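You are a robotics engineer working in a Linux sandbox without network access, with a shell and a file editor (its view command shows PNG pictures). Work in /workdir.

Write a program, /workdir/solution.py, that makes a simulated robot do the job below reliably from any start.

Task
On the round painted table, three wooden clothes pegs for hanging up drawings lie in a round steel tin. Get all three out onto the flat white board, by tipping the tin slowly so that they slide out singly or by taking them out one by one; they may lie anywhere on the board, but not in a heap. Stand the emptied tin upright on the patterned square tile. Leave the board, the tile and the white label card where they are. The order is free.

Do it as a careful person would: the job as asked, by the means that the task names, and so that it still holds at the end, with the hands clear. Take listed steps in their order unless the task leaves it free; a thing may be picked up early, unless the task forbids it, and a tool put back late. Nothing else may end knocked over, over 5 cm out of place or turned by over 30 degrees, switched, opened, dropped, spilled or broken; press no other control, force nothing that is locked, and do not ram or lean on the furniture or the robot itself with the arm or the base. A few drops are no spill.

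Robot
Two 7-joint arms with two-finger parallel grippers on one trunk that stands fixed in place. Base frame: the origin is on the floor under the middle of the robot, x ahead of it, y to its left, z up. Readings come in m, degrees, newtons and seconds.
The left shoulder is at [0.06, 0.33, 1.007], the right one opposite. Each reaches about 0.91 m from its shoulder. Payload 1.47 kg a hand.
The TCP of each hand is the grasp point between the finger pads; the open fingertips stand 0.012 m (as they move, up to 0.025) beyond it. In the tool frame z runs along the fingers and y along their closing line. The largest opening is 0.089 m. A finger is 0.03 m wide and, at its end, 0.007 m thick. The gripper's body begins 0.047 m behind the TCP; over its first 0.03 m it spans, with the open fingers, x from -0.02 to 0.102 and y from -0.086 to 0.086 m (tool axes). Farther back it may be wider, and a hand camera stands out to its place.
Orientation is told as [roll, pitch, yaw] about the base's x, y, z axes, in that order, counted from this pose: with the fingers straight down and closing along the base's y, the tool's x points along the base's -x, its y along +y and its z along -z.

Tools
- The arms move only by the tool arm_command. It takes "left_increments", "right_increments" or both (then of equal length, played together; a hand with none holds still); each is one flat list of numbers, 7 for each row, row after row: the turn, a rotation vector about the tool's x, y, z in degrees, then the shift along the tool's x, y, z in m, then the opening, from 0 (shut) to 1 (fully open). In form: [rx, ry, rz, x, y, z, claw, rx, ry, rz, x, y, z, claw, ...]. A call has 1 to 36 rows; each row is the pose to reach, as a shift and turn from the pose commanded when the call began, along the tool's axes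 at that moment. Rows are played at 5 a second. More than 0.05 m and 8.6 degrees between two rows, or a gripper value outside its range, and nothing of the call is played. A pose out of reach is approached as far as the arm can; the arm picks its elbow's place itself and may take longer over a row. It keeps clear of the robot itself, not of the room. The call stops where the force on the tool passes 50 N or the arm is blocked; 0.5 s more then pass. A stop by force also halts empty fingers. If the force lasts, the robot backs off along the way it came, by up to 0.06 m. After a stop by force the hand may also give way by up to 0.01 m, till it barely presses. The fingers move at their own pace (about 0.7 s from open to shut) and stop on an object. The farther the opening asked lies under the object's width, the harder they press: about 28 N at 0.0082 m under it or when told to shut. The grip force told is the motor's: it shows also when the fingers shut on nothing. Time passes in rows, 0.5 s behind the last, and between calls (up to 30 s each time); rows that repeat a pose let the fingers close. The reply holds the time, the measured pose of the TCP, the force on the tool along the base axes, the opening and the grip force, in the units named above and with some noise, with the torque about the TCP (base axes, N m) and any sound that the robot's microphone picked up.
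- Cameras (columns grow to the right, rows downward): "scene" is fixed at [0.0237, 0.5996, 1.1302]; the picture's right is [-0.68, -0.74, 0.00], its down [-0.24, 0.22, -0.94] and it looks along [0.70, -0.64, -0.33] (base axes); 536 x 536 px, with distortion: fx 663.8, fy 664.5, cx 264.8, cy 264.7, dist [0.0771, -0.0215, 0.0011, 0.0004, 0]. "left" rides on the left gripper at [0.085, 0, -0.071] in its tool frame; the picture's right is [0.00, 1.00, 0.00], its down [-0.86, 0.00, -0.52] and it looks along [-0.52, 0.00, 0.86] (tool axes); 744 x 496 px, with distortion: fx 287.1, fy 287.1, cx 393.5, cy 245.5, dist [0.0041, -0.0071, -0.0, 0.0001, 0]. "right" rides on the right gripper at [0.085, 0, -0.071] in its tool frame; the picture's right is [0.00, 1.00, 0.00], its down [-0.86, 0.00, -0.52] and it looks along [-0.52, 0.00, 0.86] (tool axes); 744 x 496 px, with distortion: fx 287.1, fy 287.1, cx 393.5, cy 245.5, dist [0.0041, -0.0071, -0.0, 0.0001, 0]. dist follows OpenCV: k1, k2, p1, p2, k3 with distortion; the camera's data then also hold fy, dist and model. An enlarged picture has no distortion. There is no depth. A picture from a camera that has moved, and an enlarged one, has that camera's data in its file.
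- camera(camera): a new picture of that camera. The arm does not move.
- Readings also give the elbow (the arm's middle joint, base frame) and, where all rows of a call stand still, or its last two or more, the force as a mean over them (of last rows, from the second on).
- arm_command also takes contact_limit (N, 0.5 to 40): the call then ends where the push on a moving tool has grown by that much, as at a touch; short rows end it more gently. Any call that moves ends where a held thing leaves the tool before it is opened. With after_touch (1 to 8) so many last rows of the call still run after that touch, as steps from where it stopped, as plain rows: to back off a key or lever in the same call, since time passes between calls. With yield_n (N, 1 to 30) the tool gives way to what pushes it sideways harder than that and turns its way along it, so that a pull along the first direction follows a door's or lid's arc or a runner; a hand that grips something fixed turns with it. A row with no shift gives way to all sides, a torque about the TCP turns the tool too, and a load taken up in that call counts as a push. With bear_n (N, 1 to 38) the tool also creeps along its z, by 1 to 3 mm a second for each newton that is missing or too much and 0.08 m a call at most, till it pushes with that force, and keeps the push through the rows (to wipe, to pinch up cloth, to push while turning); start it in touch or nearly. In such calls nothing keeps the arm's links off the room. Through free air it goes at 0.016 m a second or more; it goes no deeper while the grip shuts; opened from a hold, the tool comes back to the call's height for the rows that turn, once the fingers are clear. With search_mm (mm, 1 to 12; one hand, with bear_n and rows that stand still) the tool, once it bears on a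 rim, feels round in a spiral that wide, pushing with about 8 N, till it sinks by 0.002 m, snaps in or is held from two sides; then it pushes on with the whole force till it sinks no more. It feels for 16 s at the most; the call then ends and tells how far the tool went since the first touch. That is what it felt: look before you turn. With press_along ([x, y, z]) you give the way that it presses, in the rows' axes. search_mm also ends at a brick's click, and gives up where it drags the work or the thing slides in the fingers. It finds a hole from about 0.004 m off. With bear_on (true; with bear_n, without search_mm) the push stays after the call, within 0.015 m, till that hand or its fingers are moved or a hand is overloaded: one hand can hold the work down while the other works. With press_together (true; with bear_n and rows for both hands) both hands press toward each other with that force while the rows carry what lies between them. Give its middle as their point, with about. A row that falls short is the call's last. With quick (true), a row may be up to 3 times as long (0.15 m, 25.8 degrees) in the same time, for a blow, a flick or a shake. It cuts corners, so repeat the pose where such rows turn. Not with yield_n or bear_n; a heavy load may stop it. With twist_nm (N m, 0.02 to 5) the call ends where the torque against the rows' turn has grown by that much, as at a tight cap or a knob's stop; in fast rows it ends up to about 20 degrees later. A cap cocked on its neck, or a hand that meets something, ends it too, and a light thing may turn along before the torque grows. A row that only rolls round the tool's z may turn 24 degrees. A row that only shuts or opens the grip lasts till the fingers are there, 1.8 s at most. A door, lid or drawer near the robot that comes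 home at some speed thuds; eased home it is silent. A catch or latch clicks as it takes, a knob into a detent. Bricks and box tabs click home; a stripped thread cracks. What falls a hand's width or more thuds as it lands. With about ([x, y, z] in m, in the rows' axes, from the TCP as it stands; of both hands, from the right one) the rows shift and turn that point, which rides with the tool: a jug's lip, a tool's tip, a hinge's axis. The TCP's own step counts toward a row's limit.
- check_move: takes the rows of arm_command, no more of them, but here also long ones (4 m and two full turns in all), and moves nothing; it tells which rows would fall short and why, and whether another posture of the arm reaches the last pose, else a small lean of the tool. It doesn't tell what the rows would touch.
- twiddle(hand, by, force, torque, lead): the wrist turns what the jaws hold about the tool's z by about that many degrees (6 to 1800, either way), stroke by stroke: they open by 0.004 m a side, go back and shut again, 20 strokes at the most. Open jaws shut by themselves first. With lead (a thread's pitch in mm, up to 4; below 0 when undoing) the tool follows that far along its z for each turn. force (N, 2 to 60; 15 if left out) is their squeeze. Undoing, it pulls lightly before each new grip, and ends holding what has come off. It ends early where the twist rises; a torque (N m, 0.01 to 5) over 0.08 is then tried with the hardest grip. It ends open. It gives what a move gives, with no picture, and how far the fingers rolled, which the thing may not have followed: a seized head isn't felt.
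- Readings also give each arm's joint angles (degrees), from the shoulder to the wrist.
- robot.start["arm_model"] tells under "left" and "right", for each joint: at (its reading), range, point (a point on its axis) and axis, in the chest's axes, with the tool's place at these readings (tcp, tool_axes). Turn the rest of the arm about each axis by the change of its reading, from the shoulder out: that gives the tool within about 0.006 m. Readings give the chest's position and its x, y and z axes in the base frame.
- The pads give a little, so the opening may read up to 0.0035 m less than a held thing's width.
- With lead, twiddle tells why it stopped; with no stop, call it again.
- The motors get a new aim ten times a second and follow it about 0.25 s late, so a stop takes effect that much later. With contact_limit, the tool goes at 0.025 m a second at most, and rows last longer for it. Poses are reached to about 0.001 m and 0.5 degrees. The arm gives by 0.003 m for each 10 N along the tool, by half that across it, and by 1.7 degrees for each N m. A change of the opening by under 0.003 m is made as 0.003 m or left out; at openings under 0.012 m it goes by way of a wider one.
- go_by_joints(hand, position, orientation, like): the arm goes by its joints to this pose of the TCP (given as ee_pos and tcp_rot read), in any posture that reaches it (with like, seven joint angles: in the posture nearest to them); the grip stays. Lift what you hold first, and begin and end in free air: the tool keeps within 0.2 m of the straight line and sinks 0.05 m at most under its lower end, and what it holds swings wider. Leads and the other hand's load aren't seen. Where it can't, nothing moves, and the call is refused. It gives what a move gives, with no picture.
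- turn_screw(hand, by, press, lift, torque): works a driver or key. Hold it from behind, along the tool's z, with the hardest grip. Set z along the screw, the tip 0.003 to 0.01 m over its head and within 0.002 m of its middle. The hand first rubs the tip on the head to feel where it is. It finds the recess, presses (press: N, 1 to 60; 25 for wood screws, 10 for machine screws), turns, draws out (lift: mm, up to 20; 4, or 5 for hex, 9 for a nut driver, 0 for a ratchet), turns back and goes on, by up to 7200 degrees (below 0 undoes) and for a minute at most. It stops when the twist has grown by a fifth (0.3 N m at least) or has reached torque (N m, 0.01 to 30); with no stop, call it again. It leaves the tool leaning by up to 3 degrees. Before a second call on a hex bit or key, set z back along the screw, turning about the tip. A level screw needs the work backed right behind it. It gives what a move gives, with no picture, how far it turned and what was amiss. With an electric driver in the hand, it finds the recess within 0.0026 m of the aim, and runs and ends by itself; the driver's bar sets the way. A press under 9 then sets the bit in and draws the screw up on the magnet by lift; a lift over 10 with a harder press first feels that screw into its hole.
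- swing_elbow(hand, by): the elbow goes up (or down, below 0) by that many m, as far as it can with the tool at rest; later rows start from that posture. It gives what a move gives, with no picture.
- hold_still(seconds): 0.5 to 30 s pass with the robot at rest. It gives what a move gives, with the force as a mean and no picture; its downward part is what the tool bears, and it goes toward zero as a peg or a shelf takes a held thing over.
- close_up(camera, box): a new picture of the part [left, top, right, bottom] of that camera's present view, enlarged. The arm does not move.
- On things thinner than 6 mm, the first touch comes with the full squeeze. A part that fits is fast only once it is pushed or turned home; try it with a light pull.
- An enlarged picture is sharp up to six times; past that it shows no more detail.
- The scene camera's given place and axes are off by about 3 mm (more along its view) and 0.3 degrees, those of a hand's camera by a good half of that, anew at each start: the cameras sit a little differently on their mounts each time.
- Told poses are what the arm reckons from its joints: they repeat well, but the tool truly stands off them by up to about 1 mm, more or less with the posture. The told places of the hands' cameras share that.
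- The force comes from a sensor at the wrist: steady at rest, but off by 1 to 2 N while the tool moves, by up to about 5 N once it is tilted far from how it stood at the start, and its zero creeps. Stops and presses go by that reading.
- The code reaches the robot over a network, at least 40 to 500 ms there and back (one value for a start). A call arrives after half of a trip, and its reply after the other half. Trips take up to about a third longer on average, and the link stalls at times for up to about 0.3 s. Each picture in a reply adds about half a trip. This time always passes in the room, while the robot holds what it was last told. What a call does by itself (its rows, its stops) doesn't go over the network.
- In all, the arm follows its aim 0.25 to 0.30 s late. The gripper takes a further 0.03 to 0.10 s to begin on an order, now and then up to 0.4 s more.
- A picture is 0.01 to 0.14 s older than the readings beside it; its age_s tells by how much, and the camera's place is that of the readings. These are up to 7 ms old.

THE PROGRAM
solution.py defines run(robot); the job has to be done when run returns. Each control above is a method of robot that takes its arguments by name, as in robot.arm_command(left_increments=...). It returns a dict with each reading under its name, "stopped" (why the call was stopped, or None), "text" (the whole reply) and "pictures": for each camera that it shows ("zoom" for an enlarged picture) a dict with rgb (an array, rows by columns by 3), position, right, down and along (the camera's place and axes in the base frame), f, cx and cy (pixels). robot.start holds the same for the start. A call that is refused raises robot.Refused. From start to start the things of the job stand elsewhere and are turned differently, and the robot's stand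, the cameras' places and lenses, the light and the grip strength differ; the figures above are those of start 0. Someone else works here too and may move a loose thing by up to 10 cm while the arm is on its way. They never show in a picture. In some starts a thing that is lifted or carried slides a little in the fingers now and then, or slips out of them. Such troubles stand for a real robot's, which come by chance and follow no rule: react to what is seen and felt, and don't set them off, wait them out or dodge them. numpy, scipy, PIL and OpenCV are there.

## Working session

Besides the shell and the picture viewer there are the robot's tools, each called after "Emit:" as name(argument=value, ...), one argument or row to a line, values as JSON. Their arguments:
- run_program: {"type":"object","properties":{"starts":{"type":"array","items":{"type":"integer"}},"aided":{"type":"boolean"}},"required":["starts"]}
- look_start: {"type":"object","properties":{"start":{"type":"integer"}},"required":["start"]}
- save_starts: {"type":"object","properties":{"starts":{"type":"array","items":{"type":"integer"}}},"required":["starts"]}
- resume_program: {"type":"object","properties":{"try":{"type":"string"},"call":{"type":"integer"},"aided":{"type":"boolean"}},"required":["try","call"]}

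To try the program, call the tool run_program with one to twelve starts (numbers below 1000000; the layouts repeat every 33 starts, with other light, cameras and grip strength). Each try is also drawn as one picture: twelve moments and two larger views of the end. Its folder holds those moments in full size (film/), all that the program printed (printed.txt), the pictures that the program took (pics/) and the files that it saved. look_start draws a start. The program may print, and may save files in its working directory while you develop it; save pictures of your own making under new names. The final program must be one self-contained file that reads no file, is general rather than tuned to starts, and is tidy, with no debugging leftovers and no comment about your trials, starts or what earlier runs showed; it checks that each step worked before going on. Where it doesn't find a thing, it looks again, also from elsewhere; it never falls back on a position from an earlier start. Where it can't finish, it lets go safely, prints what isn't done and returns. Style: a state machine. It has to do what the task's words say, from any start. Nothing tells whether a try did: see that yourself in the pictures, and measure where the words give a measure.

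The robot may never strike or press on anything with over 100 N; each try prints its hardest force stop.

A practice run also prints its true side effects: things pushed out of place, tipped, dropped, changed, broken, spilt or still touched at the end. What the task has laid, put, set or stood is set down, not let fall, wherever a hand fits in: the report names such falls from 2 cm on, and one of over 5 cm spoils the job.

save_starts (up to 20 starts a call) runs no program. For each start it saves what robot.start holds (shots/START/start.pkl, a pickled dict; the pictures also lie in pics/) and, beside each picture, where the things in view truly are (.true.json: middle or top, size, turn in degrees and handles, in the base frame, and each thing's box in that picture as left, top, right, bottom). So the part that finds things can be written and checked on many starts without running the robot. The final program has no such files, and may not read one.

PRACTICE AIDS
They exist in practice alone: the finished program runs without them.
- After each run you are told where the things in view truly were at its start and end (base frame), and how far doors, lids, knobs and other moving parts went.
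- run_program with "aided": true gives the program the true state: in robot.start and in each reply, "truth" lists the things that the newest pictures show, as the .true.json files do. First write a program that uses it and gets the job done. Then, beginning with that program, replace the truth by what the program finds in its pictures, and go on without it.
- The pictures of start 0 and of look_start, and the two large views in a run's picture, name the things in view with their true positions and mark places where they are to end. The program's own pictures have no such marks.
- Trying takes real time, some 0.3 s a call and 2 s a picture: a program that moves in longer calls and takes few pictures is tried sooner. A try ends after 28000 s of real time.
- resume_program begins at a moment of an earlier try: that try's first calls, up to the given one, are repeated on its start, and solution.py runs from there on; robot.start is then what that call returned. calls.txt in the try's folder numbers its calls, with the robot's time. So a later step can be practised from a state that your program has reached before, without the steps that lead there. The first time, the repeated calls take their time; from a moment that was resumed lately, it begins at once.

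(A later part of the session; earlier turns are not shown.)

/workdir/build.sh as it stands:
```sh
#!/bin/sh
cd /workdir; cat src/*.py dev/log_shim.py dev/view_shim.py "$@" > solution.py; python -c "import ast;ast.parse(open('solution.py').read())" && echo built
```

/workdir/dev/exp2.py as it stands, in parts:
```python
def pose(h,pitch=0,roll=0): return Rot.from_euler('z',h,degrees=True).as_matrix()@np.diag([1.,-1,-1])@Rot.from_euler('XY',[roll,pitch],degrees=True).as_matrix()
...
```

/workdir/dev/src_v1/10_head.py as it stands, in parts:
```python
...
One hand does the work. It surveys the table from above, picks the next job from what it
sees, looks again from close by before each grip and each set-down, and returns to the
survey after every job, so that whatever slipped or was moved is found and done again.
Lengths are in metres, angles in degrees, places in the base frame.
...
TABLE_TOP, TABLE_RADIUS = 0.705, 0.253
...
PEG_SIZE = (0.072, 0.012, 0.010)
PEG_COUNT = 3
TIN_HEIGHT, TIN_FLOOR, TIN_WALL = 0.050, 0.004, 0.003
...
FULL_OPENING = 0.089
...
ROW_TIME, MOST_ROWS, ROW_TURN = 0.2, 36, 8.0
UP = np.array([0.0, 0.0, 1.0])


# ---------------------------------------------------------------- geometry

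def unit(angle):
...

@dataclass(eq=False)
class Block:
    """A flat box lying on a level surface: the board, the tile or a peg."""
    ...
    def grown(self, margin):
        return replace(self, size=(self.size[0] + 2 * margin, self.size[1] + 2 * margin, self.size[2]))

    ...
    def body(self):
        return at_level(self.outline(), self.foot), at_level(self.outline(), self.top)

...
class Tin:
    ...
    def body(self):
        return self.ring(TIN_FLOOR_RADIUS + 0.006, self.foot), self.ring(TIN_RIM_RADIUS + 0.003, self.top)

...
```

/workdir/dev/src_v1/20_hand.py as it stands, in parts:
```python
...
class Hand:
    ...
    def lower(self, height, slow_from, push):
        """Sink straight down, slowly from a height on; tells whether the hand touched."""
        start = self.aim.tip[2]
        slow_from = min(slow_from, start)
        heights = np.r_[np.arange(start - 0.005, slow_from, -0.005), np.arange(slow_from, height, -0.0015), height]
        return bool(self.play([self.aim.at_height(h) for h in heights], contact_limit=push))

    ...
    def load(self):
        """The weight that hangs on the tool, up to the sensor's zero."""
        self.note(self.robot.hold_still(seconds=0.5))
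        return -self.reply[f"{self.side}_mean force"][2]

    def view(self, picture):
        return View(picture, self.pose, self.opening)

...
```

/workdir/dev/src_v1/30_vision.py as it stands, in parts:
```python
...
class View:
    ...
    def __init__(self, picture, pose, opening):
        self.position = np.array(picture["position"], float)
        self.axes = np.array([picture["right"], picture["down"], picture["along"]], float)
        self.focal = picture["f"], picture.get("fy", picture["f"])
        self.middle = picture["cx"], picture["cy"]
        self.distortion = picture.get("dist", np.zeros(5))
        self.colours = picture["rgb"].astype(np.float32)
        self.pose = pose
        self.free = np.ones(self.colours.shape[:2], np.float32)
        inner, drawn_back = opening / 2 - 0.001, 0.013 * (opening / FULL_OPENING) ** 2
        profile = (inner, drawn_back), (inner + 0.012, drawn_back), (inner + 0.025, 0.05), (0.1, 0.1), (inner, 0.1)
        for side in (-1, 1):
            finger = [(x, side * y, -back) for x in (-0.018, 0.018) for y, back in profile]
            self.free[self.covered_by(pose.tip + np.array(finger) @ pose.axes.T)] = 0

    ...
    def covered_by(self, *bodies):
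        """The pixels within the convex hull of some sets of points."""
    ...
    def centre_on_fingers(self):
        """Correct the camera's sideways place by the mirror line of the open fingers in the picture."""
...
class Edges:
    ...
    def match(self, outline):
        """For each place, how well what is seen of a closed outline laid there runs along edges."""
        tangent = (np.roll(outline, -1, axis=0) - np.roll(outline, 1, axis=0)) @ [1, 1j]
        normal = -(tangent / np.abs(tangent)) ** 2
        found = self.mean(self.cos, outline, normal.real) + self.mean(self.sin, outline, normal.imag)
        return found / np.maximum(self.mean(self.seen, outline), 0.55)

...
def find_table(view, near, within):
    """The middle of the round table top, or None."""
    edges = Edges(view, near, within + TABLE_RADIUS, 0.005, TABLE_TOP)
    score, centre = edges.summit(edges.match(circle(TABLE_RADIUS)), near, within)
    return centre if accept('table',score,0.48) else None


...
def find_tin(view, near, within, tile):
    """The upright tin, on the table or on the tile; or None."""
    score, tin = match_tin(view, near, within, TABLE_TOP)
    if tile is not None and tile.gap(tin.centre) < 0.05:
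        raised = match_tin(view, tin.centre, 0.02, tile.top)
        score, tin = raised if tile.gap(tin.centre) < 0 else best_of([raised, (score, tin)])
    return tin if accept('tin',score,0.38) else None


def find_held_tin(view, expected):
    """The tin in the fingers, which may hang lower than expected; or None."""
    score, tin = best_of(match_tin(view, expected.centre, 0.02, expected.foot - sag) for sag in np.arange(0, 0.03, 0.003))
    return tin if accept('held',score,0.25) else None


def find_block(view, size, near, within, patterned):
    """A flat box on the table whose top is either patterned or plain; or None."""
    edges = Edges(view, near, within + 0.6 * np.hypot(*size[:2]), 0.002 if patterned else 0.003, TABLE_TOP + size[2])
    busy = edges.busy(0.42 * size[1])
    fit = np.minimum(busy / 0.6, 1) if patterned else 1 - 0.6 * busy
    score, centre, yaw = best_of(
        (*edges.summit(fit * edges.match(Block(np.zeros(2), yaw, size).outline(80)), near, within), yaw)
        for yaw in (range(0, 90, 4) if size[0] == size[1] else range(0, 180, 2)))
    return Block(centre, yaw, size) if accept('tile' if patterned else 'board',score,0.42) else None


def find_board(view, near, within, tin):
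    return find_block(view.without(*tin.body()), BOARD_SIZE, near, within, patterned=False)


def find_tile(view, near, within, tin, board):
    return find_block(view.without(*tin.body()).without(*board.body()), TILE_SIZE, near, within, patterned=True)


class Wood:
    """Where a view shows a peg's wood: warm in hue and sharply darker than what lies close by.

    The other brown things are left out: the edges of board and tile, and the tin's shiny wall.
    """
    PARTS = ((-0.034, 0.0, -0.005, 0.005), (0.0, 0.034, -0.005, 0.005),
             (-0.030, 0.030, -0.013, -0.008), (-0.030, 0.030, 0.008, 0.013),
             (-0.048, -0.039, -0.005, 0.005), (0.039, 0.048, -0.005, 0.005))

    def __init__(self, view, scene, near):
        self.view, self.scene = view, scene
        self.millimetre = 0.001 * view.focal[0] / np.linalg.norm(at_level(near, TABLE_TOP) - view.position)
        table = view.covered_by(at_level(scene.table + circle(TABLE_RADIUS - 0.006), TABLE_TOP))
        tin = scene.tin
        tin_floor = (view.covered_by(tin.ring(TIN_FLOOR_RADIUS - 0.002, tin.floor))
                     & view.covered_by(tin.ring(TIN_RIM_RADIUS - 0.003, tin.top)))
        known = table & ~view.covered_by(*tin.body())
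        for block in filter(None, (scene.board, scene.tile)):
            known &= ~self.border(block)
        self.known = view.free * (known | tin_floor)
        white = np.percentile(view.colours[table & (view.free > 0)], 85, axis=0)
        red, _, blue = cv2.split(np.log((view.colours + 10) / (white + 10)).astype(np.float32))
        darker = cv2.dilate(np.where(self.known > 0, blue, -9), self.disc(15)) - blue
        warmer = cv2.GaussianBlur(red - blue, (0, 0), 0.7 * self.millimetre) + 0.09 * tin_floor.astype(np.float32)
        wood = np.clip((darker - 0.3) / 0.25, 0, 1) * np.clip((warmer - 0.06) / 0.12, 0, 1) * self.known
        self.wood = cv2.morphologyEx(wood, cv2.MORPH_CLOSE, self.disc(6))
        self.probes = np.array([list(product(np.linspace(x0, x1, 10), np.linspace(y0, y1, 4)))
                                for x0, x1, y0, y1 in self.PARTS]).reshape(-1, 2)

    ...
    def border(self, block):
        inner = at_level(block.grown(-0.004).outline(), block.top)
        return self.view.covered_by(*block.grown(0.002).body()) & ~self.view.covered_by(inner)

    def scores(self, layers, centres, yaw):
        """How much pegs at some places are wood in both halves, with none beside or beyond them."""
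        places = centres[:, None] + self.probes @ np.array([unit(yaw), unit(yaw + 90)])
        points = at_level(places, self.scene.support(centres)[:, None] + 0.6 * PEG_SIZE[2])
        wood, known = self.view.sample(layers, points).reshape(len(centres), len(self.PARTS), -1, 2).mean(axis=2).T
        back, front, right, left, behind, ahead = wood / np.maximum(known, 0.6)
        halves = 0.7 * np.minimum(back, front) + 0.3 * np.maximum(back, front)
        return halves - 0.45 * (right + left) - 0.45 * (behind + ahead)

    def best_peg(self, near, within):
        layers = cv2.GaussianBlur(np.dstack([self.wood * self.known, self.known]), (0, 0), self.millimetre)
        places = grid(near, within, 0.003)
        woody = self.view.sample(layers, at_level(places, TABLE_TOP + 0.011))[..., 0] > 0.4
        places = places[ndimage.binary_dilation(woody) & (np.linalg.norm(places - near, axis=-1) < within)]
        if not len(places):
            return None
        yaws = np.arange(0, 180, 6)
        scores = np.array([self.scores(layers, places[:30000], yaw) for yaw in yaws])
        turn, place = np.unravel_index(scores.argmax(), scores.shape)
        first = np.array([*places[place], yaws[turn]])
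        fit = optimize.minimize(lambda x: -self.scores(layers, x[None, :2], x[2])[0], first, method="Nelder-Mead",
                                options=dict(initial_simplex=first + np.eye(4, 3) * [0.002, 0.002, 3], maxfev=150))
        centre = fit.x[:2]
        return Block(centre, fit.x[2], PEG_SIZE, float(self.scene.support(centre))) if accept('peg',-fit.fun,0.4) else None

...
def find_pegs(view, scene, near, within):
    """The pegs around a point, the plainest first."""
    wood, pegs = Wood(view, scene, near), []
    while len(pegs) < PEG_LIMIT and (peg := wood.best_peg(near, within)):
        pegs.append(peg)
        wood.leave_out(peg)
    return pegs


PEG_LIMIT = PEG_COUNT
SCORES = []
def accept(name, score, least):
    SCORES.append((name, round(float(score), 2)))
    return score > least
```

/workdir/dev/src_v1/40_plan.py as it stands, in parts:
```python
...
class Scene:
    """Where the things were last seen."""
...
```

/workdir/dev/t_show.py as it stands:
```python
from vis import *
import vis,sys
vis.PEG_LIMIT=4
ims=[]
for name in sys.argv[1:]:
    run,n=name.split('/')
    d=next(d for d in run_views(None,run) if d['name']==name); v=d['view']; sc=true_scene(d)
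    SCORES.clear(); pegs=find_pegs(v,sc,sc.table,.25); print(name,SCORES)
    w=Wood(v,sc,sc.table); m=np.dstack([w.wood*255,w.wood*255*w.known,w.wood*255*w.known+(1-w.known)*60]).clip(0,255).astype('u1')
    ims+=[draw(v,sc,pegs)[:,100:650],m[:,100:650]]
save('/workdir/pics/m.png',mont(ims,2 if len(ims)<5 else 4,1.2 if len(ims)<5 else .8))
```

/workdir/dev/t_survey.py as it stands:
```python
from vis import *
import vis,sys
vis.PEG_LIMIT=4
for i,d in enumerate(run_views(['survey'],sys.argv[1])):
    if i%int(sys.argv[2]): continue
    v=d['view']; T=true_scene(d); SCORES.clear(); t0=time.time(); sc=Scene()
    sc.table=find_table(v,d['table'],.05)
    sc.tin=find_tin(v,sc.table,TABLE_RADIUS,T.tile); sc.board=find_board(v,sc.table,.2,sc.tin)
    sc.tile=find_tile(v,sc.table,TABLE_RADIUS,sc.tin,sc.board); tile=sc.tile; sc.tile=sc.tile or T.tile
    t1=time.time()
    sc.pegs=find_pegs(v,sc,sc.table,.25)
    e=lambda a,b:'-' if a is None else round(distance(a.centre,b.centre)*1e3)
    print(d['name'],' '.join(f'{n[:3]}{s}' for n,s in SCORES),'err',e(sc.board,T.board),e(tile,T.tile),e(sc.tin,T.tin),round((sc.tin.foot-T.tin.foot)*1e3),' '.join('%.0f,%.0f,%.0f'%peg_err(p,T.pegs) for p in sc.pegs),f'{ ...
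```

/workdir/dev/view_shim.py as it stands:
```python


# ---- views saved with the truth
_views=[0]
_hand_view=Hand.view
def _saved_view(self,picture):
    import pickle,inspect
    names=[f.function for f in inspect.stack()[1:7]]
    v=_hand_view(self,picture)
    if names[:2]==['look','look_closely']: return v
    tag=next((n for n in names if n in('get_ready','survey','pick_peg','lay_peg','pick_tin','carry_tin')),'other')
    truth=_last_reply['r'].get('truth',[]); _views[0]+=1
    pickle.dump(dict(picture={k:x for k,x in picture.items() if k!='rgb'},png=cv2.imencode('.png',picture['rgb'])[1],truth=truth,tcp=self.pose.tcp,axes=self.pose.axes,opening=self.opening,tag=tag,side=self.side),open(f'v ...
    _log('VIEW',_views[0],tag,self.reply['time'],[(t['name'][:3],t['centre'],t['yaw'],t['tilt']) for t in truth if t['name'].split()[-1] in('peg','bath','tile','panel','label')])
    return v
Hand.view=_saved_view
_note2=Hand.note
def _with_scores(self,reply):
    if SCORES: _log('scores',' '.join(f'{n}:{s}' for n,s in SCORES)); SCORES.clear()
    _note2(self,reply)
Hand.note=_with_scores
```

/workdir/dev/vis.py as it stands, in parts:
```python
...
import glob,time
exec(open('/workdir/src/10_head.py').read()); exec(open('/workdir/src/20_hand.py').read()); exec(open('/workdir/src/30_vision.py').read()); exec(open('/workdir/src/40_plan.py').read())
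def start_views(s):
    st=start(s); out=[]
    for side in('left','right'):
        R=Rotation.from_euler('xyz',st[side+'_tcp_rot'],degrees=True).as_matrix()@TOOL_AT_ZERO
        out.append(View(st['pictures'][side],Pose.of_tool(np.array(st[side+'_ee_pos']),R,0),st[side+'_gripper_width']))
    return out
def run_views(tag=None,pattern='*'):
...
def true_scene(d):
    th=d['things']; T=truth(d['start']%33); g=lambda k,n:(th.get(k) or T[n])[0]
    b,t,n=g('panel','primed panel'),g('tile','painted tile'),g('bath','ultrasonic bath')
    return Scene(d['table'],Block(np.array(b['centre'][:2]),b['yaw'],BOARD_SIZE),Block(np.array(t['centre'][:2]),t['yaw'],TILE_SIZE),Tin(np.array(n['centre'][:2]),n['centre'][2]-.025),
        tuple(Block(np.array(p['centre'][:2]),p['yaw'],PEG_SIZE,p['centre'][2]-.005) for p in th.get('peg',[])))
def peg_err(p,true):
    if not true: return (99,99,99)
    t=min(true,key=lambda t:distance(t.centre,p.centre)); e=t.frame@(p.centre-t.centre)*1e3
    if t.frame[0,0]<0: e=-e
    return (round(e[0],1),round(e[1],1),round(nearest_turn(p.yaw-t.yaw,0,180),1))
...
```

View /workdir/pics/m.png

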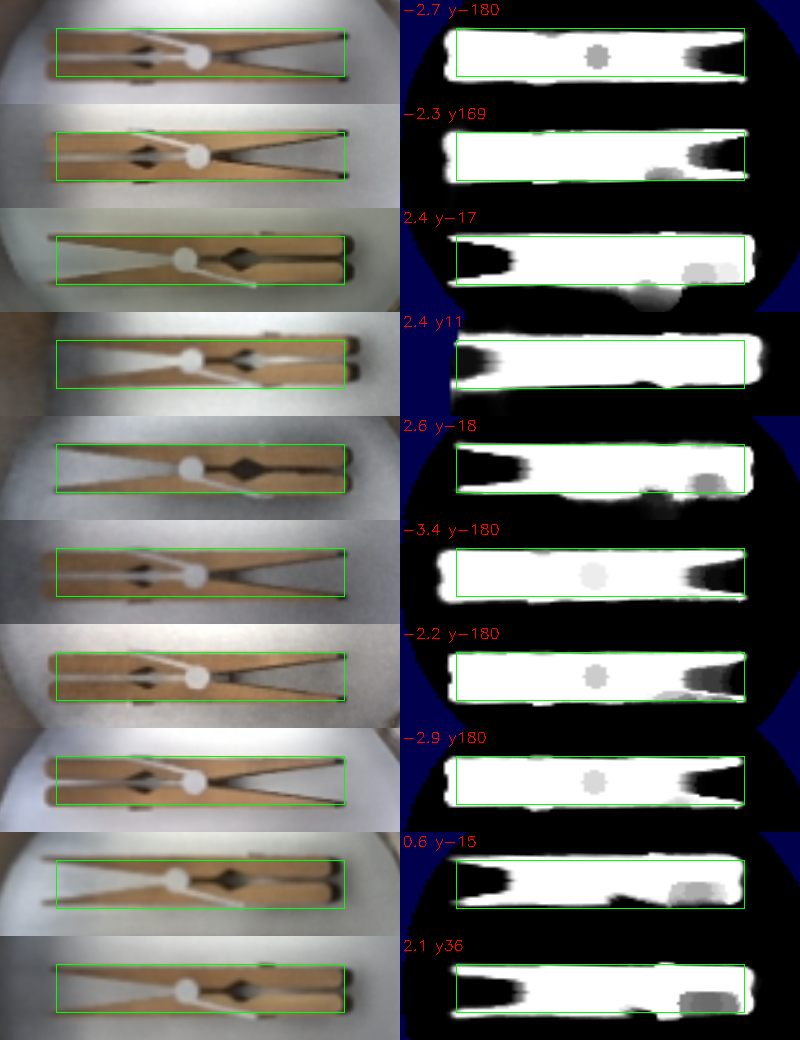

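```bash
cd /workdir && python - <<'E'
import re
p='src/30_vision.py'; s=open(p).read()
s=s[:s.index("\n\nPEG_LIMIT = PEG_COUNT")]
s=s.replace("PEG_LIMIT","PEG_COUNT")
s=s.replace("accept('table',score,0.48)","score > TABLE_FIT").replace("accept('tin',score,0.38)","score > TIN_FIT").replace("accept('held',score,0.25)","score > TIN_FIT")
s=s.replace("accept('tile' if patterned else 'board',score,0.42)","score > BLOCK_FIT").replace("accept('peg',-fit.fun,0.4)","-float(fit.fun) > PEG_FIT")
s=s.replace("""    PARTS = ((-0.034, 0.0, -0.005, 0.005), (0.0, 0.034, -0.005, 0.005),
             (-0.030, 0.030, -0.013, -0.008), (-0.030, 0.030, 0.008, 0.013),
             (-0.048, -0.039, -0.005, 0.005), (0.039, 0.048, -0.005, 0.005))""",
"""    PARTS = ((-0.037, 0.0, -0.005, 0.005), (0.0, 0.037, -0.005, 0.005),
             (-0.030, 0.030, -0.013, -0.008), (-0.030, 0.030, 0.008, 0.013),
             (-0.048, -0.040, -0.006, 0.006), (0.040, 0.048, -0.006, 0.006))""")
s=s.replace("""        inner, drawn_back = opening / 2 - 0.001, 0.013 * (opening / FULL_OPENING) ** 2
        profile = (inner, drawn_back), (inner + 0.012, drawn_back), (inner + 0.025, 0.05), (0.1, 0.1), (inner, 0.1)""",
"""        inner, end = opening / 2 - 0.001, drawn_back(opening)
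        profile = (inner, end), (inner + 0.012, end), (inner + 0.025, 0.05), (0.1, 0.1), (inner, 0.1)""")
open(p,'w').write(s.rstrip()+"\n")
p='src/10_head.py'; s=open(p).read()
s=s.replace('''UP = np.array([0.0, 0.0, 1.0])
''','''UP = np.array([0.0, 0.0, 1.0])

# The least scores, out of 1, at which a shape counts as seen.
TABLE_FIT, TIN_FIT, BLOCK_FIT, PEG_FIT = 0.48, 0.38, 0.42, 0.38
''')
s=s.replace('''@dataclass(eq=False)
class Block:''','''def drawn_back(opening):
    """How far the fingertips at an opening stand behind their place when shut."""
    return 0.013 * (opening / FULL_OPENING) ** 2


@dataclass(eq=False)
class Block:''')
s=s.replace("looks again from close by before each grip and each set-down, and returns to the\nsurvey after every job, so","looks again from close by before each grip, and returns to the survey after every\njob, so")
open(p,'w').write(s)
p='dev/vis.py'; s=open(p).read()
s=s.replace("def start_views","exec(open('/workdir/dev/score_shim.py').read())\ndef start_views")
open(p,'w').write(s)
E
cat > dev/score_shim.py <<'E'


# ---- scores
SCORES=[]
class _Least(float):
    def __lt__(s,score):
        SCORES.append((s.name,round(float(score),2))); return float(s)<float(score)
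for _n in ('TABLE','TIN','BLOCK','PEG'):
    _v=_Least(globals()[_n+'_FIT']); _v.name=_n.lower(); globals()[_n+'_FIT']=_v
E
cat > dev/t_pegs.py <<'E'
from vis import *
import vis,sys
for tag in ('pick_peg','survey'):
    E_=[];S=[];F=[]
    for i,d in enumerate(run_views([tag],sys.argv[1])):
        v=d['view']; T=true_scene(d); SCORES.clear(); vis.PEG_COUNT=4
        if tag=='pick_peg':
            v.centre_on_fingers(); pegs=find_pegs(v,T,v.pose.tip[:2],.07)
        else: pegs=find_pegs(v,T,T.table,TABLE_RADIUS)
        sc=[s for _,s in SCORES]
        for p,s in zip(pegs,sc):
            e=peg_err(p,T.pegs)
            if max(abs(e[0]),abs(e[1]))>10 or abs(e[2])>10: print('bad',d['name'],s,e)
            else: E_.append(e); S.append(s)
        F+=sc[len(pegs):]
        if tag=='survey' and len(pegs)!=len(T.pegs): print('count',d['name'],sc,len(T.pegs))
    print(tag,len(E_),'\n',np.percentile(E_,[0,5,50,95,100],axis=0).round(1).T,'scores',np.percentile(S,[0,5,50]),'false',np.sort(F)[-5:])
E
cd dev && time python t_pegs.py '009*'
```

```text
pick_peg 74 
 [[-6.9 -6.2 -2.3  3.9  5.5]
 [-2.5 -1.2  0.1  1.   1.5]
 [-1.8 -1.  -0.3  0.3  0.7]] scores [0.69 0.72 0.78] false []
bad 009_start13/003 0.53 (np.float64(175.6), np.float64(-7.9), np.float64(-52.3))
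count 009_start13/003 [0.71, 0.68, 0.61, 0.53] 3
bad 009_start13/005 0.44 (np.float64(220.8), np.float64(6.8), np.float64(27.8))
count 009_start13/005 [0.77, 0.71, 0.67, 0.44] 3
bad 009_start13/008 0.5 (np.float64(175.2), np.float64(-7.9), np.float64(-54.0))
count 009_start13/008 [0.76, 0.75, 0.7, 0.5] 3
bad 009_start13/011 0.48 (np.float64(173.2), np.float64(173.9), np.float64(-54.0))
count 009_start13/011 [0.76, 0.75, 0.74, 0.48] 3
bad 009_start17/003 0.66 (np.float64(16.8), np.float64(-3.9), np.float64(-1.2))
bad 009_start17/003 0.48 (np.float64(135.1), np.float64(-9.2), np.float64(74.4))
count 009_start17/003 [0.72, 0.67, 0.66, 0.48] 3
bad 009_start17/006 0.45 (np.float64(136.4), np.float64(-10.3), np.float64(78.5))
count 009_start17/006 [0.77, 0.71, 0.65, 0.45] 3
bad 009_start17/009 0.47 (np.float64(134.8), np.float64(-8.3), np.float64(74.9))
count 009_start17/009 [0.77, 0.77, 0.72, 0.47] 3
bad 009_start17/011 0.5 (np.float64(146.4), np.float64(40.5), np.float64(85.6))
count 009_start17/011 [0.75, 0.77, 0.69, 0.5] 3
bad 009_start17/014 0.49 (np.float64(140.9), np.float64(214.3), np.float64(-87.2))
count 009_start17/014 [0.76, 0.74, 0.77, 0.49] 3
bad 009_start19/003 0.42 (np.float64(187.2), np.float64(96.7), np.float64(59.1))
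count 009_start19/003 [0.71, 0.7, 0.63, 0.42] 3
bad 009_start19/006 0.47 (np.float64(186.7), np.float64(96.3), np.float64(57.7))
count 009_start19/006 [0.71, 0.72, 0.61, 0.47] 3
bad 009_start19/009 0.41 (np.float64(186.7), np.float64(97.3), np.float64(58.9))
count 009_start19/009 [0.72, 0.75, 0.71, 0.41] 3
bad 009_start19/012 0.43 (np.float64(183.1), np.float64(194.4), np.float64(39.4))
count 009_start19/012 [0.77, 0.74, 0.74, 0.43] 3
bad 009_start23/003 0.52 (np.float64(258.1), np.float64(11.0), np.float64(23.3))
count 009_start23/003 [0.7, 0.66, 0.6, 0.52] 3
bad 009_start23/006 0.51 (np.float64(259.1), np.float64(-13.9), np.float64(24.3))
count 009_start23/006 [0.76, 0.69, 0.64, 0.51] 3
bad 009_start23/009 0.5 (np.float64(258.2), np.float64(-41.2), np.float64(23.5))
count 009_start23/009 [0.77, 0.76, 0.7, 0.5] 3
bad 009_start23/011 0.56 (np.float64(272.7), np.float64(-8.0), np.float64(23.8))
count 009_start23/011 [0.77, 0.69, 0.76, 0.56] 3
bad 009_start23/014 0.53 (np.float64(254.7), np.float64(120.4), np.float64(23.3))
count 009_start23/014 [0.76, 0.77, 0.77, 0.53] 3
survey 188 
 [[-8.8 -5.  -0.6  5.8  8.6]
 [-4.2 -3.7  2.   5.5  6.4]
 [-1.2 -0.7 -0.2  0.4  0.7]] scores [0.52   0.6235 0.74  ] false [0.33 0.33 0.34 0.36 0.38]
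real	2m41.625s
user	2m8.659s
sys	0m30.511s
```

```bash
cd /workdir/dev && sed -i 's/vis.PEG_LIMIT=4/vis.PEG_COUNT=4/' t_show.py t_survey.py && python t_show.py 009_start13/003 009_start17/003 009_start19/006 009_start23/011
```

```text
009_start13/003 [('peg', 0.71), ('peg', 0.68), ('peg', 0.61), ('peg', 0.53)]
009_start17/003 [('peg', 0.72), ('peg', 0.67), ('peg', 0.66), ('peg', 0.48)]
009_start19/006 [('peg', 0.71), ('peg', 0.72), ('peg', 0.61), ('peg', 0.47)]
009_start23/011 [('peg', 0.77), ('peg', 0.69), ('peg', 0.76), ('peg', 0.56)]
```

View /workdir/pics/m.png

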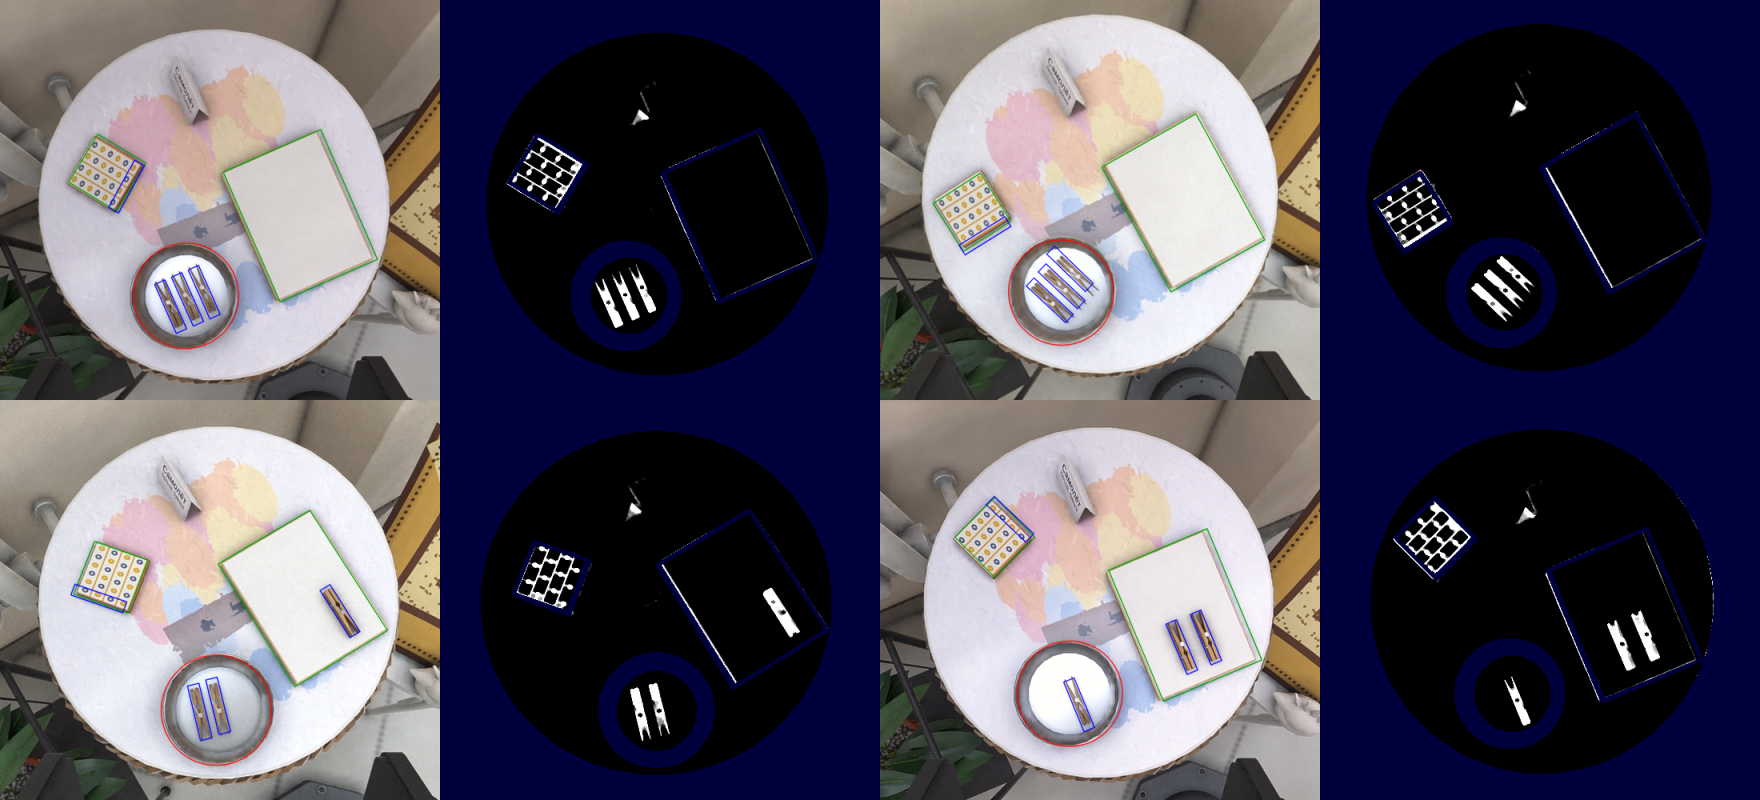

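```bash
cd /workdir && python - <<'E'
p='src/30_vision.py'; s=open(p).read()
s=s.replace("""        halves = 0.7 * np.minimum(back, front) + 0.3 * np.maximum(back, front)
        return halves - 0.45 * (right + left) - 0.45 * (behind + ahead)""","""        return np.sqrt(back * front) - 0.45 * (right + left + behind + ahead)""")
s=s.replace("""        known = table & ~view.covered_by(*tin.body())
        for block in filter(None, (scene.board, scene.tile)):
            known &= ~self.border(block)
""","""        known = table & ~view.covered_by(*tin.body()) & ~self.border(scene.board)
        if scene.tile is not None:
            known &= ~view.covered_by(*scene.tile.grown(0.004).body())
""")
s=s.replace("the edges of board and tile, and the tin's shiny wall","the board's edge, the tile and the tin's shiny wall")
open(p,'w').write(s)
E
cat > dev/t_pegs.py <<'E'
from vis import *
import vis,sys
cache_f='/workdir/dev/scenes.pkl'
cache=pickle.load(open(cache_f,'rb')) if os.path.exists(cache_f) else {}
def found_scene(d):
    if d['name'] not in cache:
        v=d['view']; T=true_scene(d); table=find_table(v,d['table'],.05); tin=find_tin(v,table,TABLE_RADIUS,T.tile)
        board=find_board(v,table,.2,tin); tile=find_tile(v,table,TABLE_RADIUS,tin,board) or T.tile
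        cache[d['name']]=(table,*(vars(b) for b in(board,tile,tin)))
    t,b,l,n=cache[d['name']]; return Scene(t,Block(**b),Block(**l),Tin(**n))
if __name__=='__main__':
  for tag in sys.argv[2:] or ('pick_peg','survey'):
    E_=[];S=[];F=[]
    for i,d in enumerate(run_views([tag],sys.argv[1])):
        v=d['view']; T=true_scene(d); vis.PEG_COUNT=4
        if tag=='pick_peg':
            SCORES.clear(); v.centre_on_fingers(); pegs=find_pegs(v,T,v.pose.tip[:2],.07)
        else:
            sc=found_scene(d); SCORES.clear(); pegs=find_pegs(v,sc,sc.table,TABLE_RADIUS)
        sc=[s for _,s in SCORES]
        for p,s in zip(pegs,sc):
            e=peg_err(p,T.pegs)
            if max(abs(e[0]),abs(e[1]))>10 or abs(e[2])>10: print('bad',d['name'],s,*e)
            else: E_.append(e); S.append(s)
        F+=sc[len(pegs):]
        if tag=='survey' and len(pegs)!=len(T.pegs): print('count',d['name'],sc,len(T.pegs))
    print(tag,len(E_),'\n',np.percentile(E_,[0,5,50,95,100],axis=0).round(1).T,'scores',np.percentile(S,[0,5,50]),'false',np.sort(F)[-5:])
  pickle.dump(cache,open(cache_f,'wb'))
E
cd dev && export OMP_NUM_THREADS=1 && time python t_pegs.py '009*'
```

```text
pick_peg 74 
 [[-6.8 -5.5 -2.   2.8  4.4]
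 [-2.5 -1.2  0.1  1.   1.5]
 [-1.7 -0.9 -0.3  0.4  0.6]] scores [0.7    0.7365 0.79  ] false []
bad 009_start17/003 0.62 16.8 -3.9 -1.2
survey 188 
 [[-7.4 -4.5 -0.9  5.4  8.4]
 [-4.1 -3.8  2.1  5.5  6.4]
 [-1.2 -0.6 -0.1  0.4  0.8]] scores [0.53 0.64 0.74] false [0.28 0.28 0.29 0.3  0.3 ]
real	3m29.702s
user	3m24.279s
sys	0m8.126s
```

```bash
cd /workdir && ./build.sh dev/sab_drop.py && tail -5 solution.py
```

```text
built
    _log('SABOTAGE',kind,round(s,2))
    hand.move(start.toward(goal,s),speed=.12); hand.fingers(.03)
    raise Setback('sabotage '+kind)
Job.lay_peg=lay_peg
KINDS=['rim','edge','edge','any']
```

Emit:
run_program(
  starts=[26,27,28,30,31,32],
  aided=true,
)

```text
start 26: the program ran to its end; ended at 303 s after 136 calls; force stops 0; side effects: none; picture: runs/010_start26/film.png
truly, at the start (base frame, m): clothes peg middle [0.526, 0.12, 0.714], turned 1.0 degrees; primed panel middle [0.57, -0.09, 0.711], turned 180.0 degrees; clothes peg middle [0.526, 0.094, 0.714], turned 1.0 degrees; clothes peg middle [0.526, 0.146, 0.714], turned 1.0 degrees; ultrasonic bath middle [0.526, 0.12, 0.73], turned 1.0 degrees; painted tile middle [0.695, 0.14, 0.709], turned -103.0 degrees; decorated bottle middle [0.48, 0.52, 1.087], turned -140.0 degrees; seashell lamp base with its shade middle [0.635, 0.6, 1.167], turned 180.0 degrees; exhibit label middle [0.79, -0.02, 0.724], turned 180.0 degrees
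truly, at the end (base frame, m): clothes peg middle [0.523, -0.079, 0.722], turned 0.0 degrees; primed panel middle [0.569, -0.091, 0.711], turned 180.0 degrees; clothes peg middle [0.522, -0.043, 0.722], turned 0.0 degrees; clothes peg middle [0.523, -0.092, 0.722], turned 2.0 degrees; ultrasonic bath middle [0.694, 0.141, 0.738], turned 8.0 degrees; decorated bottle middle [0.48, 0.52, 1.087], turned -140.0 degrees
truly, parts that move: near radiator valve turns from 0 (shut) to 180 (open) degrees: 0 at the start, 0 to 0 on the way, 0 at the end
lay_peg: sabotage any
lay_peg: sabotage edge
lay_peg: sabotage any
pick_peg: the arm fell short
pick_peg: the arm fell short
Done.

start 27: the program ran to its end; ended at 236 s after 123 calls; force stops 0; side effects: none; picture: runs/010_start27/film.png
truly, at the start (base frame, m): clothes peg middle [0.592, 0.153, 0.714], turned 1.0 degrees; primed panel middle [0.62, -0.09, 0.711], turned -180.0 degrees; clothes peg middle [0.592, 0.127, 0.714], turned 1.0 degrees; clothes peg middle [0.592, 0.179, 0.714], turned 1.0 degrees; ultrasonic bath middle [0.592, 0.153, 0.73], turned 1.0 degrees; painted tile middle [0.755, 0.121, 0.709], turned 44.0 degrees; decorated bottle middle [0.53, 0.52, 1.087], turned -140.0 degrees
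truly, at the end (base frame, m): clothes peg middle [0.576, -0.114, 0.722], turned 0.0 degrees; primed panel middle [0.62, -0.09, 0.711], turned -180.0 degrees; clothes peg middle [0.574, -0.04, 0.722], turned 0.0 degrees; clothes peg middle [0.664, -0.069, 0.722], turned 0.0 degrees; ultrasonic bath middle [0.754, 0.123, 0.738], turned 4.0 degrees; decorated bottle middle [0.53, 0.52, 1.087], turned -140.0 degrees
truly, parts that move: near radiator valve turns from 0 (shut) to 180 (open) degrees: 0 at the start, 0 to 0 on the way, 0 at the end
lay_peg: sabotage rim
lay_peg: stopped in row 10 (left hand): the held thing left the tool; the commanded pose is now the measured one
lay_peg: sabotage edge
Done.

start 28: the program ran to its end; ended at 323 s after 146 calls; force stops 0; side effects: none; picture: runs/010_start28/film.png
truly, at the start (base frame, m): clothes peg middle [0.519, 0.128, 0.714], turned -6.0 degrees; primed panel middle [0.62, -0.04, 0.711], turned 180.0 degrees; clothes peg middle [0.516, 0.102, 0.714], turned -6.0 degrees; clothes peg middle [0.522, 0.154, 0.714], turned -6.0 degrees; ultrasonic bath middle [0.519, 0.128, 0.73], turned -6.0 degrees; painted tile middle [0.792, 0.113, 0.709], turned -81.0 degrees
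truly, at the end (base frame, m): clothes peg middle [0.58, -0.05, 0.722], turned 0.0 degrees; primed panel middle [0.624, -0.043, 0.711], turned 180.0 degrees; clothes peg middle [0.582, -0.082, 0.723], turned 0.0 degrees; clothes peg middle [0.575, -0.01, 0.722], turned 23.0 degrees; ultrasonic bath middle [0.791, 0.116, 0.738], turned 2.0 degrees; decorated bottle middle [0.53, 0.57, 1.087], turned -140.0 degrees
lay_peg: sabotage edge
lay_peg: sabotage any
lay_peg: sabotage edge
pick_peg: the fingers did not shut on one peg
get_clear: the arm fell short
Done.

start 30: the program ran to its end; ended at 255 s after 133 calls; force stops 0; side effects: none; picture: runs/010_start30/film.png
truly, at the start (base frame, m): clothes peg middle [0.614, 0.163, 0.714], turned 179.0 degrees; primed panel middle [0.67, -0.04, 0.711], turned -180.0 degrees; clothes peg middle [0.614, 0.189, 0.714], turned 179.0 degrees; clothes peg middle [0.614, 0.137, 0.714], turned 179.0 degrees; ultrasonic bath middle [0.614, 0.163, 0.73], turned 179.0 degrees; painted tile middle [0.803, 0.179, 0.709], turned 122.0 degrees; decorated bottle middle [0.58, 0.57, 1.087], turned -140.0 degrees
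truly, at the end (base frame, m): clothes peg middle [0.625, 0.006, 0.722], turned 180.0 degrees; primed panel middle [0.67, -0.04, 0.711], turned 180.0 degrees; clothes peg middle [0.624, -0.066, 0.722], turned 180.0 degrees; clothes peg middle [0.627, -0.031, 0.722], turned 180.0 degrees; ultrasonic bath middle [0.8, 0.175, 0.738], turned -178.0 degrees
lay_peg: sabotage edge
lay_peg: sabotage any
lay_peg: sabotage edge
pick_peg: the fingers did not shut on one peg
Done.

start 31: the program ran to its end; ended at 320 s after 140 calls; force stops 0; side effects: none; picture: runs/010_start31/film.png
truly, at the start (base frame, m): clothes peg middle [0.63, 0.15, 0.714], turned 180.0 degrees; primed panel middle [0.67, -0.04, 0.711], turned 180.0 degrees; clothes peg middle [0.63, 0.176, 0.714], turned 180.0 degrees; clothes peg middle [0.63, 0.124, 0.714], turned 180.0 degrees; ultrasonic bath middle [0.63, 0.15, 0.73], turned 180.0 degrees; painted tile middle [0.797, 0.19, 0.709], turned -137.0 degrees; decorated bottle middle [0.58, 0.57, 1.087], turned -140.0 degrees; exhibit label middle [0.89, 0.03, 0.724], turned 180.0 degrees
truly, at the end (base frame, m): clothes peg middle [0.633, 0.134, 0.714], turned 175.0 degrees; primed panel middle [0.67, -0.04, 0.711], turned 180.0 degrees; clothes peg middle [0.631, 0.117, 0.714], turned 175.0 degrees; clothes peg middle [0.625, -0.063, 0.722], turned -180.0 degrees; ultrasonic bath middle [0.63, 0.15, 0.73], turned 180.0 degrees; painted tile middle [0.797, 0.19, 0.709], turned -137.0 degrees
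lay_peg: sabotage rim
lay_peg: sabotage any
lay_peg: sabotage rim
pick_peg: the fingers met something on their way down
pick_peg: the fingers met something on their way down
pick_peg: the fingers met something on their way down
pick_peg: the fingers met something on their way down
pick_peg: the peg is no longer where it was
pick_peg: the fingers met something on their way down
pick_peg: the fingers met something on their way down
pick_peg: the fingers met something on their way down
pick_peg: the fingers met something on their way down
Not done: only 1 of the 3 pegs were seen lying apart on the board; the tin was not seen standing on the tile.

start 32: the program ran to its end; ended at 212 s after 115 calls; force stops 0; side effects: none; picture: runs/010_start32/film.png
truly, at the start (base frame, m): clothes peg middle [0.593, 0.126, 0.714], turned 2.0 degrees; primed panel middle [0.62, -0.09, 0.711], turned -180.0 degrees; clothes peg middle [0.594, 0.1, 0.714], turned 2.0 degrees; clothes peg middle [0.592, 0.152, 0.714], turned 2.0 degrees; ultrasonic bath middle [0.593, 0.126, 0.73], turned 2.0 degrees; painted tile middle [0.742, 0.124, 0.709], turned -56.0 degrees; exhibit label middle [0.84, -0.02, 0.724], turned -180.0 degrees
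truly, at the end (base frame, m): clothes peg middle [0.576, -0.133, 0.722], turned 0.0 degrees; primed panel middle [0.62, -0.09, 0.711], turned -180.0 degrees; clothes peg middle [0.581, -0.057, 0.723], turned -6.0 degrees; clothes peg middle [0.577, -0.095, 0.722], turned 0.0 degrees; ultrasonic bath middle [0.744, 0.124, 0.738], turned 5.0 degrees
lay_peg: sabotage any
lay_peg: sabotage any
lay_peg: sabotage any
pick_peg: the fingers met something on their way down
Done.
```

```bash
cd /workdir && cat > dev/brief.py <<'E'
import sys,re,ast
def brief(path):
    prev={}
    for l in open(path):
        l=l.rstrip()
        if l.startswith('VIEW'):
            head,rest=l.split(' [',1); th=ast.literal_eval('['+rest)
            cur={}
            for n,c,y,t in th: cur.setdefault(n,[]).append((tuple(c),y,t))
            ch=[f"{n}{list(x[0])}y{x[1]:.0f}t{x[2]}" for n,v in cur.items() for x in v if not any(max(abs(a-b) for a,b in zip(x[0],p[0]))<0.0015 for p in prev.get(n,[]))]
            for n,v in cur.items(): prev[n]=v if len(v)>=len(prev.get(n,[])) else v+prev[n]
            yield head+' '+' '.join(ch)
        elif l.startswith('LOG'):
            if not FULL and re.search(r' (move|fingers|swing|load) .*stop= \[\]$',l): yield 'T'+l.split()[1]; continue
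            if not FULL: l=re.sub(r' q=\[.*?\]','',l)
            l=l.replace('the force on the tool changed by as much as was asked','TOUCH'); l=re.sub(r'; the commanded.*','',l).replace(' stop= []','').replace('stop=stopped in ','').replace(' (left hand)','').replace(', ',',')
            yield l[4:200]
        elif l.startswith('scores'): yield ' '.join(x for x in l.split() if x[:3] in('sco','peg') or FULL)
        else: yield l.replace('plan_peg_move','plan').replace('find_pegs','pegs')[:130]
FULL='-f' in sys.argv
if __name__=='__main__':
    a=[x for x in sys.argv if x!='-f']
    t0,t1=(float(a[2]),float(a[3])) if len(a)>2 else (0,1e9); t=0
    for l in brief(f'/workdir/runs/{a[1]}/log.txt'):
        m=re.match(r'T?(\d[\d.]+)',l)
        if m: t=float(m.group(1))
        if t0<=t<=t1 and not l.startswith('T') and l!='scores': print(l)
E
python dev/brief.py 010_start31 0 200
```

```text
0.0 l  __init__ tip=[0.4134,0.2935,1.0149] hpr=[-180.0,0.1,0.0] F=[0.0,0.0,0.0] w=0.0887 g=0.0 stop=
0.0 r  __init__ tip=[0.6073,-0.1341,0.9059] hpr=[179.9,0.0,-0.1] F=[0.0,0.0,0.0] w=0.0887 g=0.0 stop=
VIEW 1 get_ready  clo[0.63, 0.15, 0.714]y180t0 clo[0.63, 0.176, 0.714]y180t0 clo[0.63, 0.124, 0.714]y180t0 pri[0.67, -0.04, 0.711]y180t0 ult[0.63, 0.15, 0.73]y180t0 pai[0.797, 0.19, 0.709]y-137t0 exh[0.89, 0.03, 0.724]y180t0
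VIEW 2 get_ready  
VIEW 3 survey  
pegs (0.627,0.150,0.709 y0) (0.627,0.176,0.709 y0) (0.627,0.124,0.709 y-0)
plan (0.627,0.124,0.709 y-0) p0 r0 o0.0190 off0.000 m0.0030 -> (0.625,-0.063,0.717 y0)
scores peg:0.65 peg:0.69 peg:0.61
VIEW 4 pick_peg  
pegs (0.627,0.151,0.709 y-0) (0.627,0.125,0.709 y-0) (0.626,0.177,0.709 y-1)
plan (0.627,0.125,0.709 y-0) p0 r0 o0.0215 off0.001 m0.0030 -> (0.625,-0.063,0.717 y0)
scores peg:0.81 peg:0.82 peg:0.77
31.8 l pick_peg lower tip=[0.6266,0.1232,0.7108] hpr=[-0.2,0.2,-0.1] F=[0.1,0.1,0.5] w=0.022 g=0.0 row 18: TOUCH
SABOTAGE rim 0.27
PRINT lay_peg: sabotage rim
VIEW 5 survey  clo[0.63, 0.071, 0.71]y180t0
pegs (0.627,0.150,0.709 y0) (0.627,0.176,0.709 y-0) (0.624,0.072,0.705 y-1)
plan (0.627,0.150,0.709 y0) p0 r0 o0.0190 off0.000 m0.0030 -> (0.625,-0.027,0.717 y-0)
scores peg:0.66 peg:0.7 peg:0.55
VIEW 6 pick_peg  
pegs (0.627,0.177,0.709 y-0) (0.627,0.150,0.709 y0)
plan (0.627,0.150,0.709 y0) p0 r0 o0.0215 off0.001 m0.0030 -> (0.625,-0.027,0.717 y-0)
scores peg:0.83 peg:0.82
57.5 l pick_peg lower tip=[0.6273,0.1492,0.7108] hpr=[0.1,-0.2,0.2] F=[0.1,0.0,0.3] w=0.022 g=0.1 row 19: TOUCH
SABOTAGE any 0.16
PRINT lay_peg: sabotage any
VIEW 7 survey  clo[0.631, 0.12, 0.714]y180t0
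pegs (0.628,0.176,0.709 y-0) (0.629,0.121,0.709 y-1) (0.627,0.072,0.705 y-1)
plan (0.628,0.176,0.709 y-0) p0 r0 o0.0240 off0.000 m0.0058 -> (0.625,-0.027,0.717 y0)
scores peg:0.79 peg:0.76 peg:0.68
VIEW 8 pick_peg  
pegs (0.628,0.121,0.709 y0) (0.626,0.177,0.709 y-0)
plan (0.626,0.177,0.709 y-0) p0 r0 o0.0240 off0.000 m0.0058 -> (0.625,-0.027,0.717 y0)
scores peg:0.83 peg:0.81
83.3 l pick_peg lower tip=[0.6255,0.1767,0.7085] hpr=[-0.3,0.1,-0.1] F=[-0.3,0.1,0.3] w=0.0235 g=0.9 row 20: TOUCH
SABOTAGE rim 0.41
PRINT lay_peg: sabotage rim
VIEW 9 survey  clo[0.633, 0.134, 0.714]y172t0 clo[0.631, 0.117, 0.714]y176t0
pegs (0.628,0.072,0.705 y-1) (0.630,0.135,0.709 y171) (0.629,0.119,0.709 y174)
plan (0.630,0.135,0.709 y171) p0 r0 o0.0240 off0.000 m-0.0041 -> (0.625,-0.027,0.717 y0)
scores peg:0.67 peg:0.4 peg:0.74
VIEW 10 pick_peg  
pegs (0.630,0.135,0.709 y170) (0.628,0.120,0.709 y175)
plan (0.630,0.135,0.709 y170) p0 r0 o0.0240 off0.000 m-0.0042 -> (0.625,-0.027,0.717 y0)
scores peg:0.46 peg:0.72 peg:0.34
108.6 l pick_peg lower tip=[0.63,0.1354,0.7185] hpr=[-9.5,-0.4,0.1] F=[0.2,-0.2,0.7] w=0.024 g=0.2 row 13: TOUCH
PRINT pick_peg: the fingers met something on their way down
VIEW 11 survey  
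pegs (0.632,0.071,0.705 y-1) (0.629,0.118,0.709 y-2) (0.631,0.134,0.709 y172)
plan (0.632,0.071,0.705 y-1) p0 r0 o0.0888 off0.000 m0.0018 -> (0.625,-0.062,0.717 y0)
scores peg:0.47 peg:0.48 peg:0.69
VIEW 12 pick_peg  
pegs (0.632,0.072,0.705 y-1) (0.630,0.121,0.709 y5) (0.634,0.137,0.709 y176)
plan (0.632,0.072,0.705 y-1) p0 r0 o0.0888 off0.000 m0.0018 -> (0.625,-0.062,0.717 y0)
scores peg:0.78 peg:0.51 peg:0.75
130.8 l pick_peg lower tip=[0.6321,0.0723,0.6923] hpr=[-91.2,0.2,0.3] F=[0.4,0.1,0.8] w=0.0887 g=0.3 row 23: TOUCH
142.3 l lay_peg lower tip=[0.6251,-0.0626,0.7109] hpr=[-90.1,0.2,0.2] F=[-0.3,0.0,0.5] w=0.072 g=27.8 row 14: TOUCH
VIEW 13 survey  clo[0.625, -0.063, 0.722]y-180t0
pegs (0.623,-0.062,0.717 y0) (0.630,0.134,0.709 y168) (0.616,0.119,0.709 y0)
plan (0.616,0.119,0.709 y0) p0 r0 o0.0215 off0.001 m-0.0059 -> (0.625,-0.027,0.717 y-0)
scores peg:0.76 peg:0.44 peg:0.6
VIEW 14 pick_peg  
pegs (0.629,0.135,0.709 y171) (0.627,0.119,0.709 y176)
plan (0.627,0.119,0.709 y176) p0 r0 o0.0240 off0.000 m-0.0047 -> (0.625,-0.027,0.717 y-0)
scores peg:0.47 peg:0.62 peg:0.07
163.7 l pick_peg lower tip=[0.628,0.1193,0.7185] hpr=[-4.1,0.1,0.2] F=[-0.1,-0.2,0.6] w=0.024 g=0.1 row 14: TOUCH
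PRINT pick_peg: the fingers met something on their way down
VIEW 15 survey  
pegs (0.623,-0.062,0.717 y-0) (0.630,0.135,0.709 y173) (0.628,0.118,0.709 y-3)
plan (0.628,0.118,0.709 y-3) p0 r0 o0.0240 off0.000 m-0.0052 -> (0.625,-0.027,0.717 y0)
scores peg:0.76 peg:0.44 peg:0.61
VIEW 16 pick_peg  
pegs (0.628,0.119,0.709 y-4) (0.630,0.134,0.709 y176)
plan (0.628,0.119,0.709 y-4) p0 r0 o0.0240 off0.000 m-0.0034 -> (0.625,-0.027,0.717 y0)
scores peg:0.44 peg:0.66 peg:0.05
182.5 l pick_peg lower tip=[0.6275,0.1198,0.7185] hpr=[-4.0,-0.1,0.0] F=[-0.1,-0.4,0.5] w=0.0235 g=0.1 row 14: TOUCH
PRINT pick_peg: the fingers met something on their way down
VIEW 17 survey  
pegs (0.622,-0.062,0.717 y0)
scores peg:0.75 peg:0.37
VIEW 18 survey  
pegs (0.622,-0.062,0.717 y0) (0.633,0.120,0.709 y4) (0.627,0.135,0.709 y175)
plan (0.627,0.135,0.709 y175) p24 r0 o0.0888 off0.006 m-0.0044 -> (0.713,-0.018,0.717 y0)
scores peg:0.73 peg:0.4 peg:0.63
```

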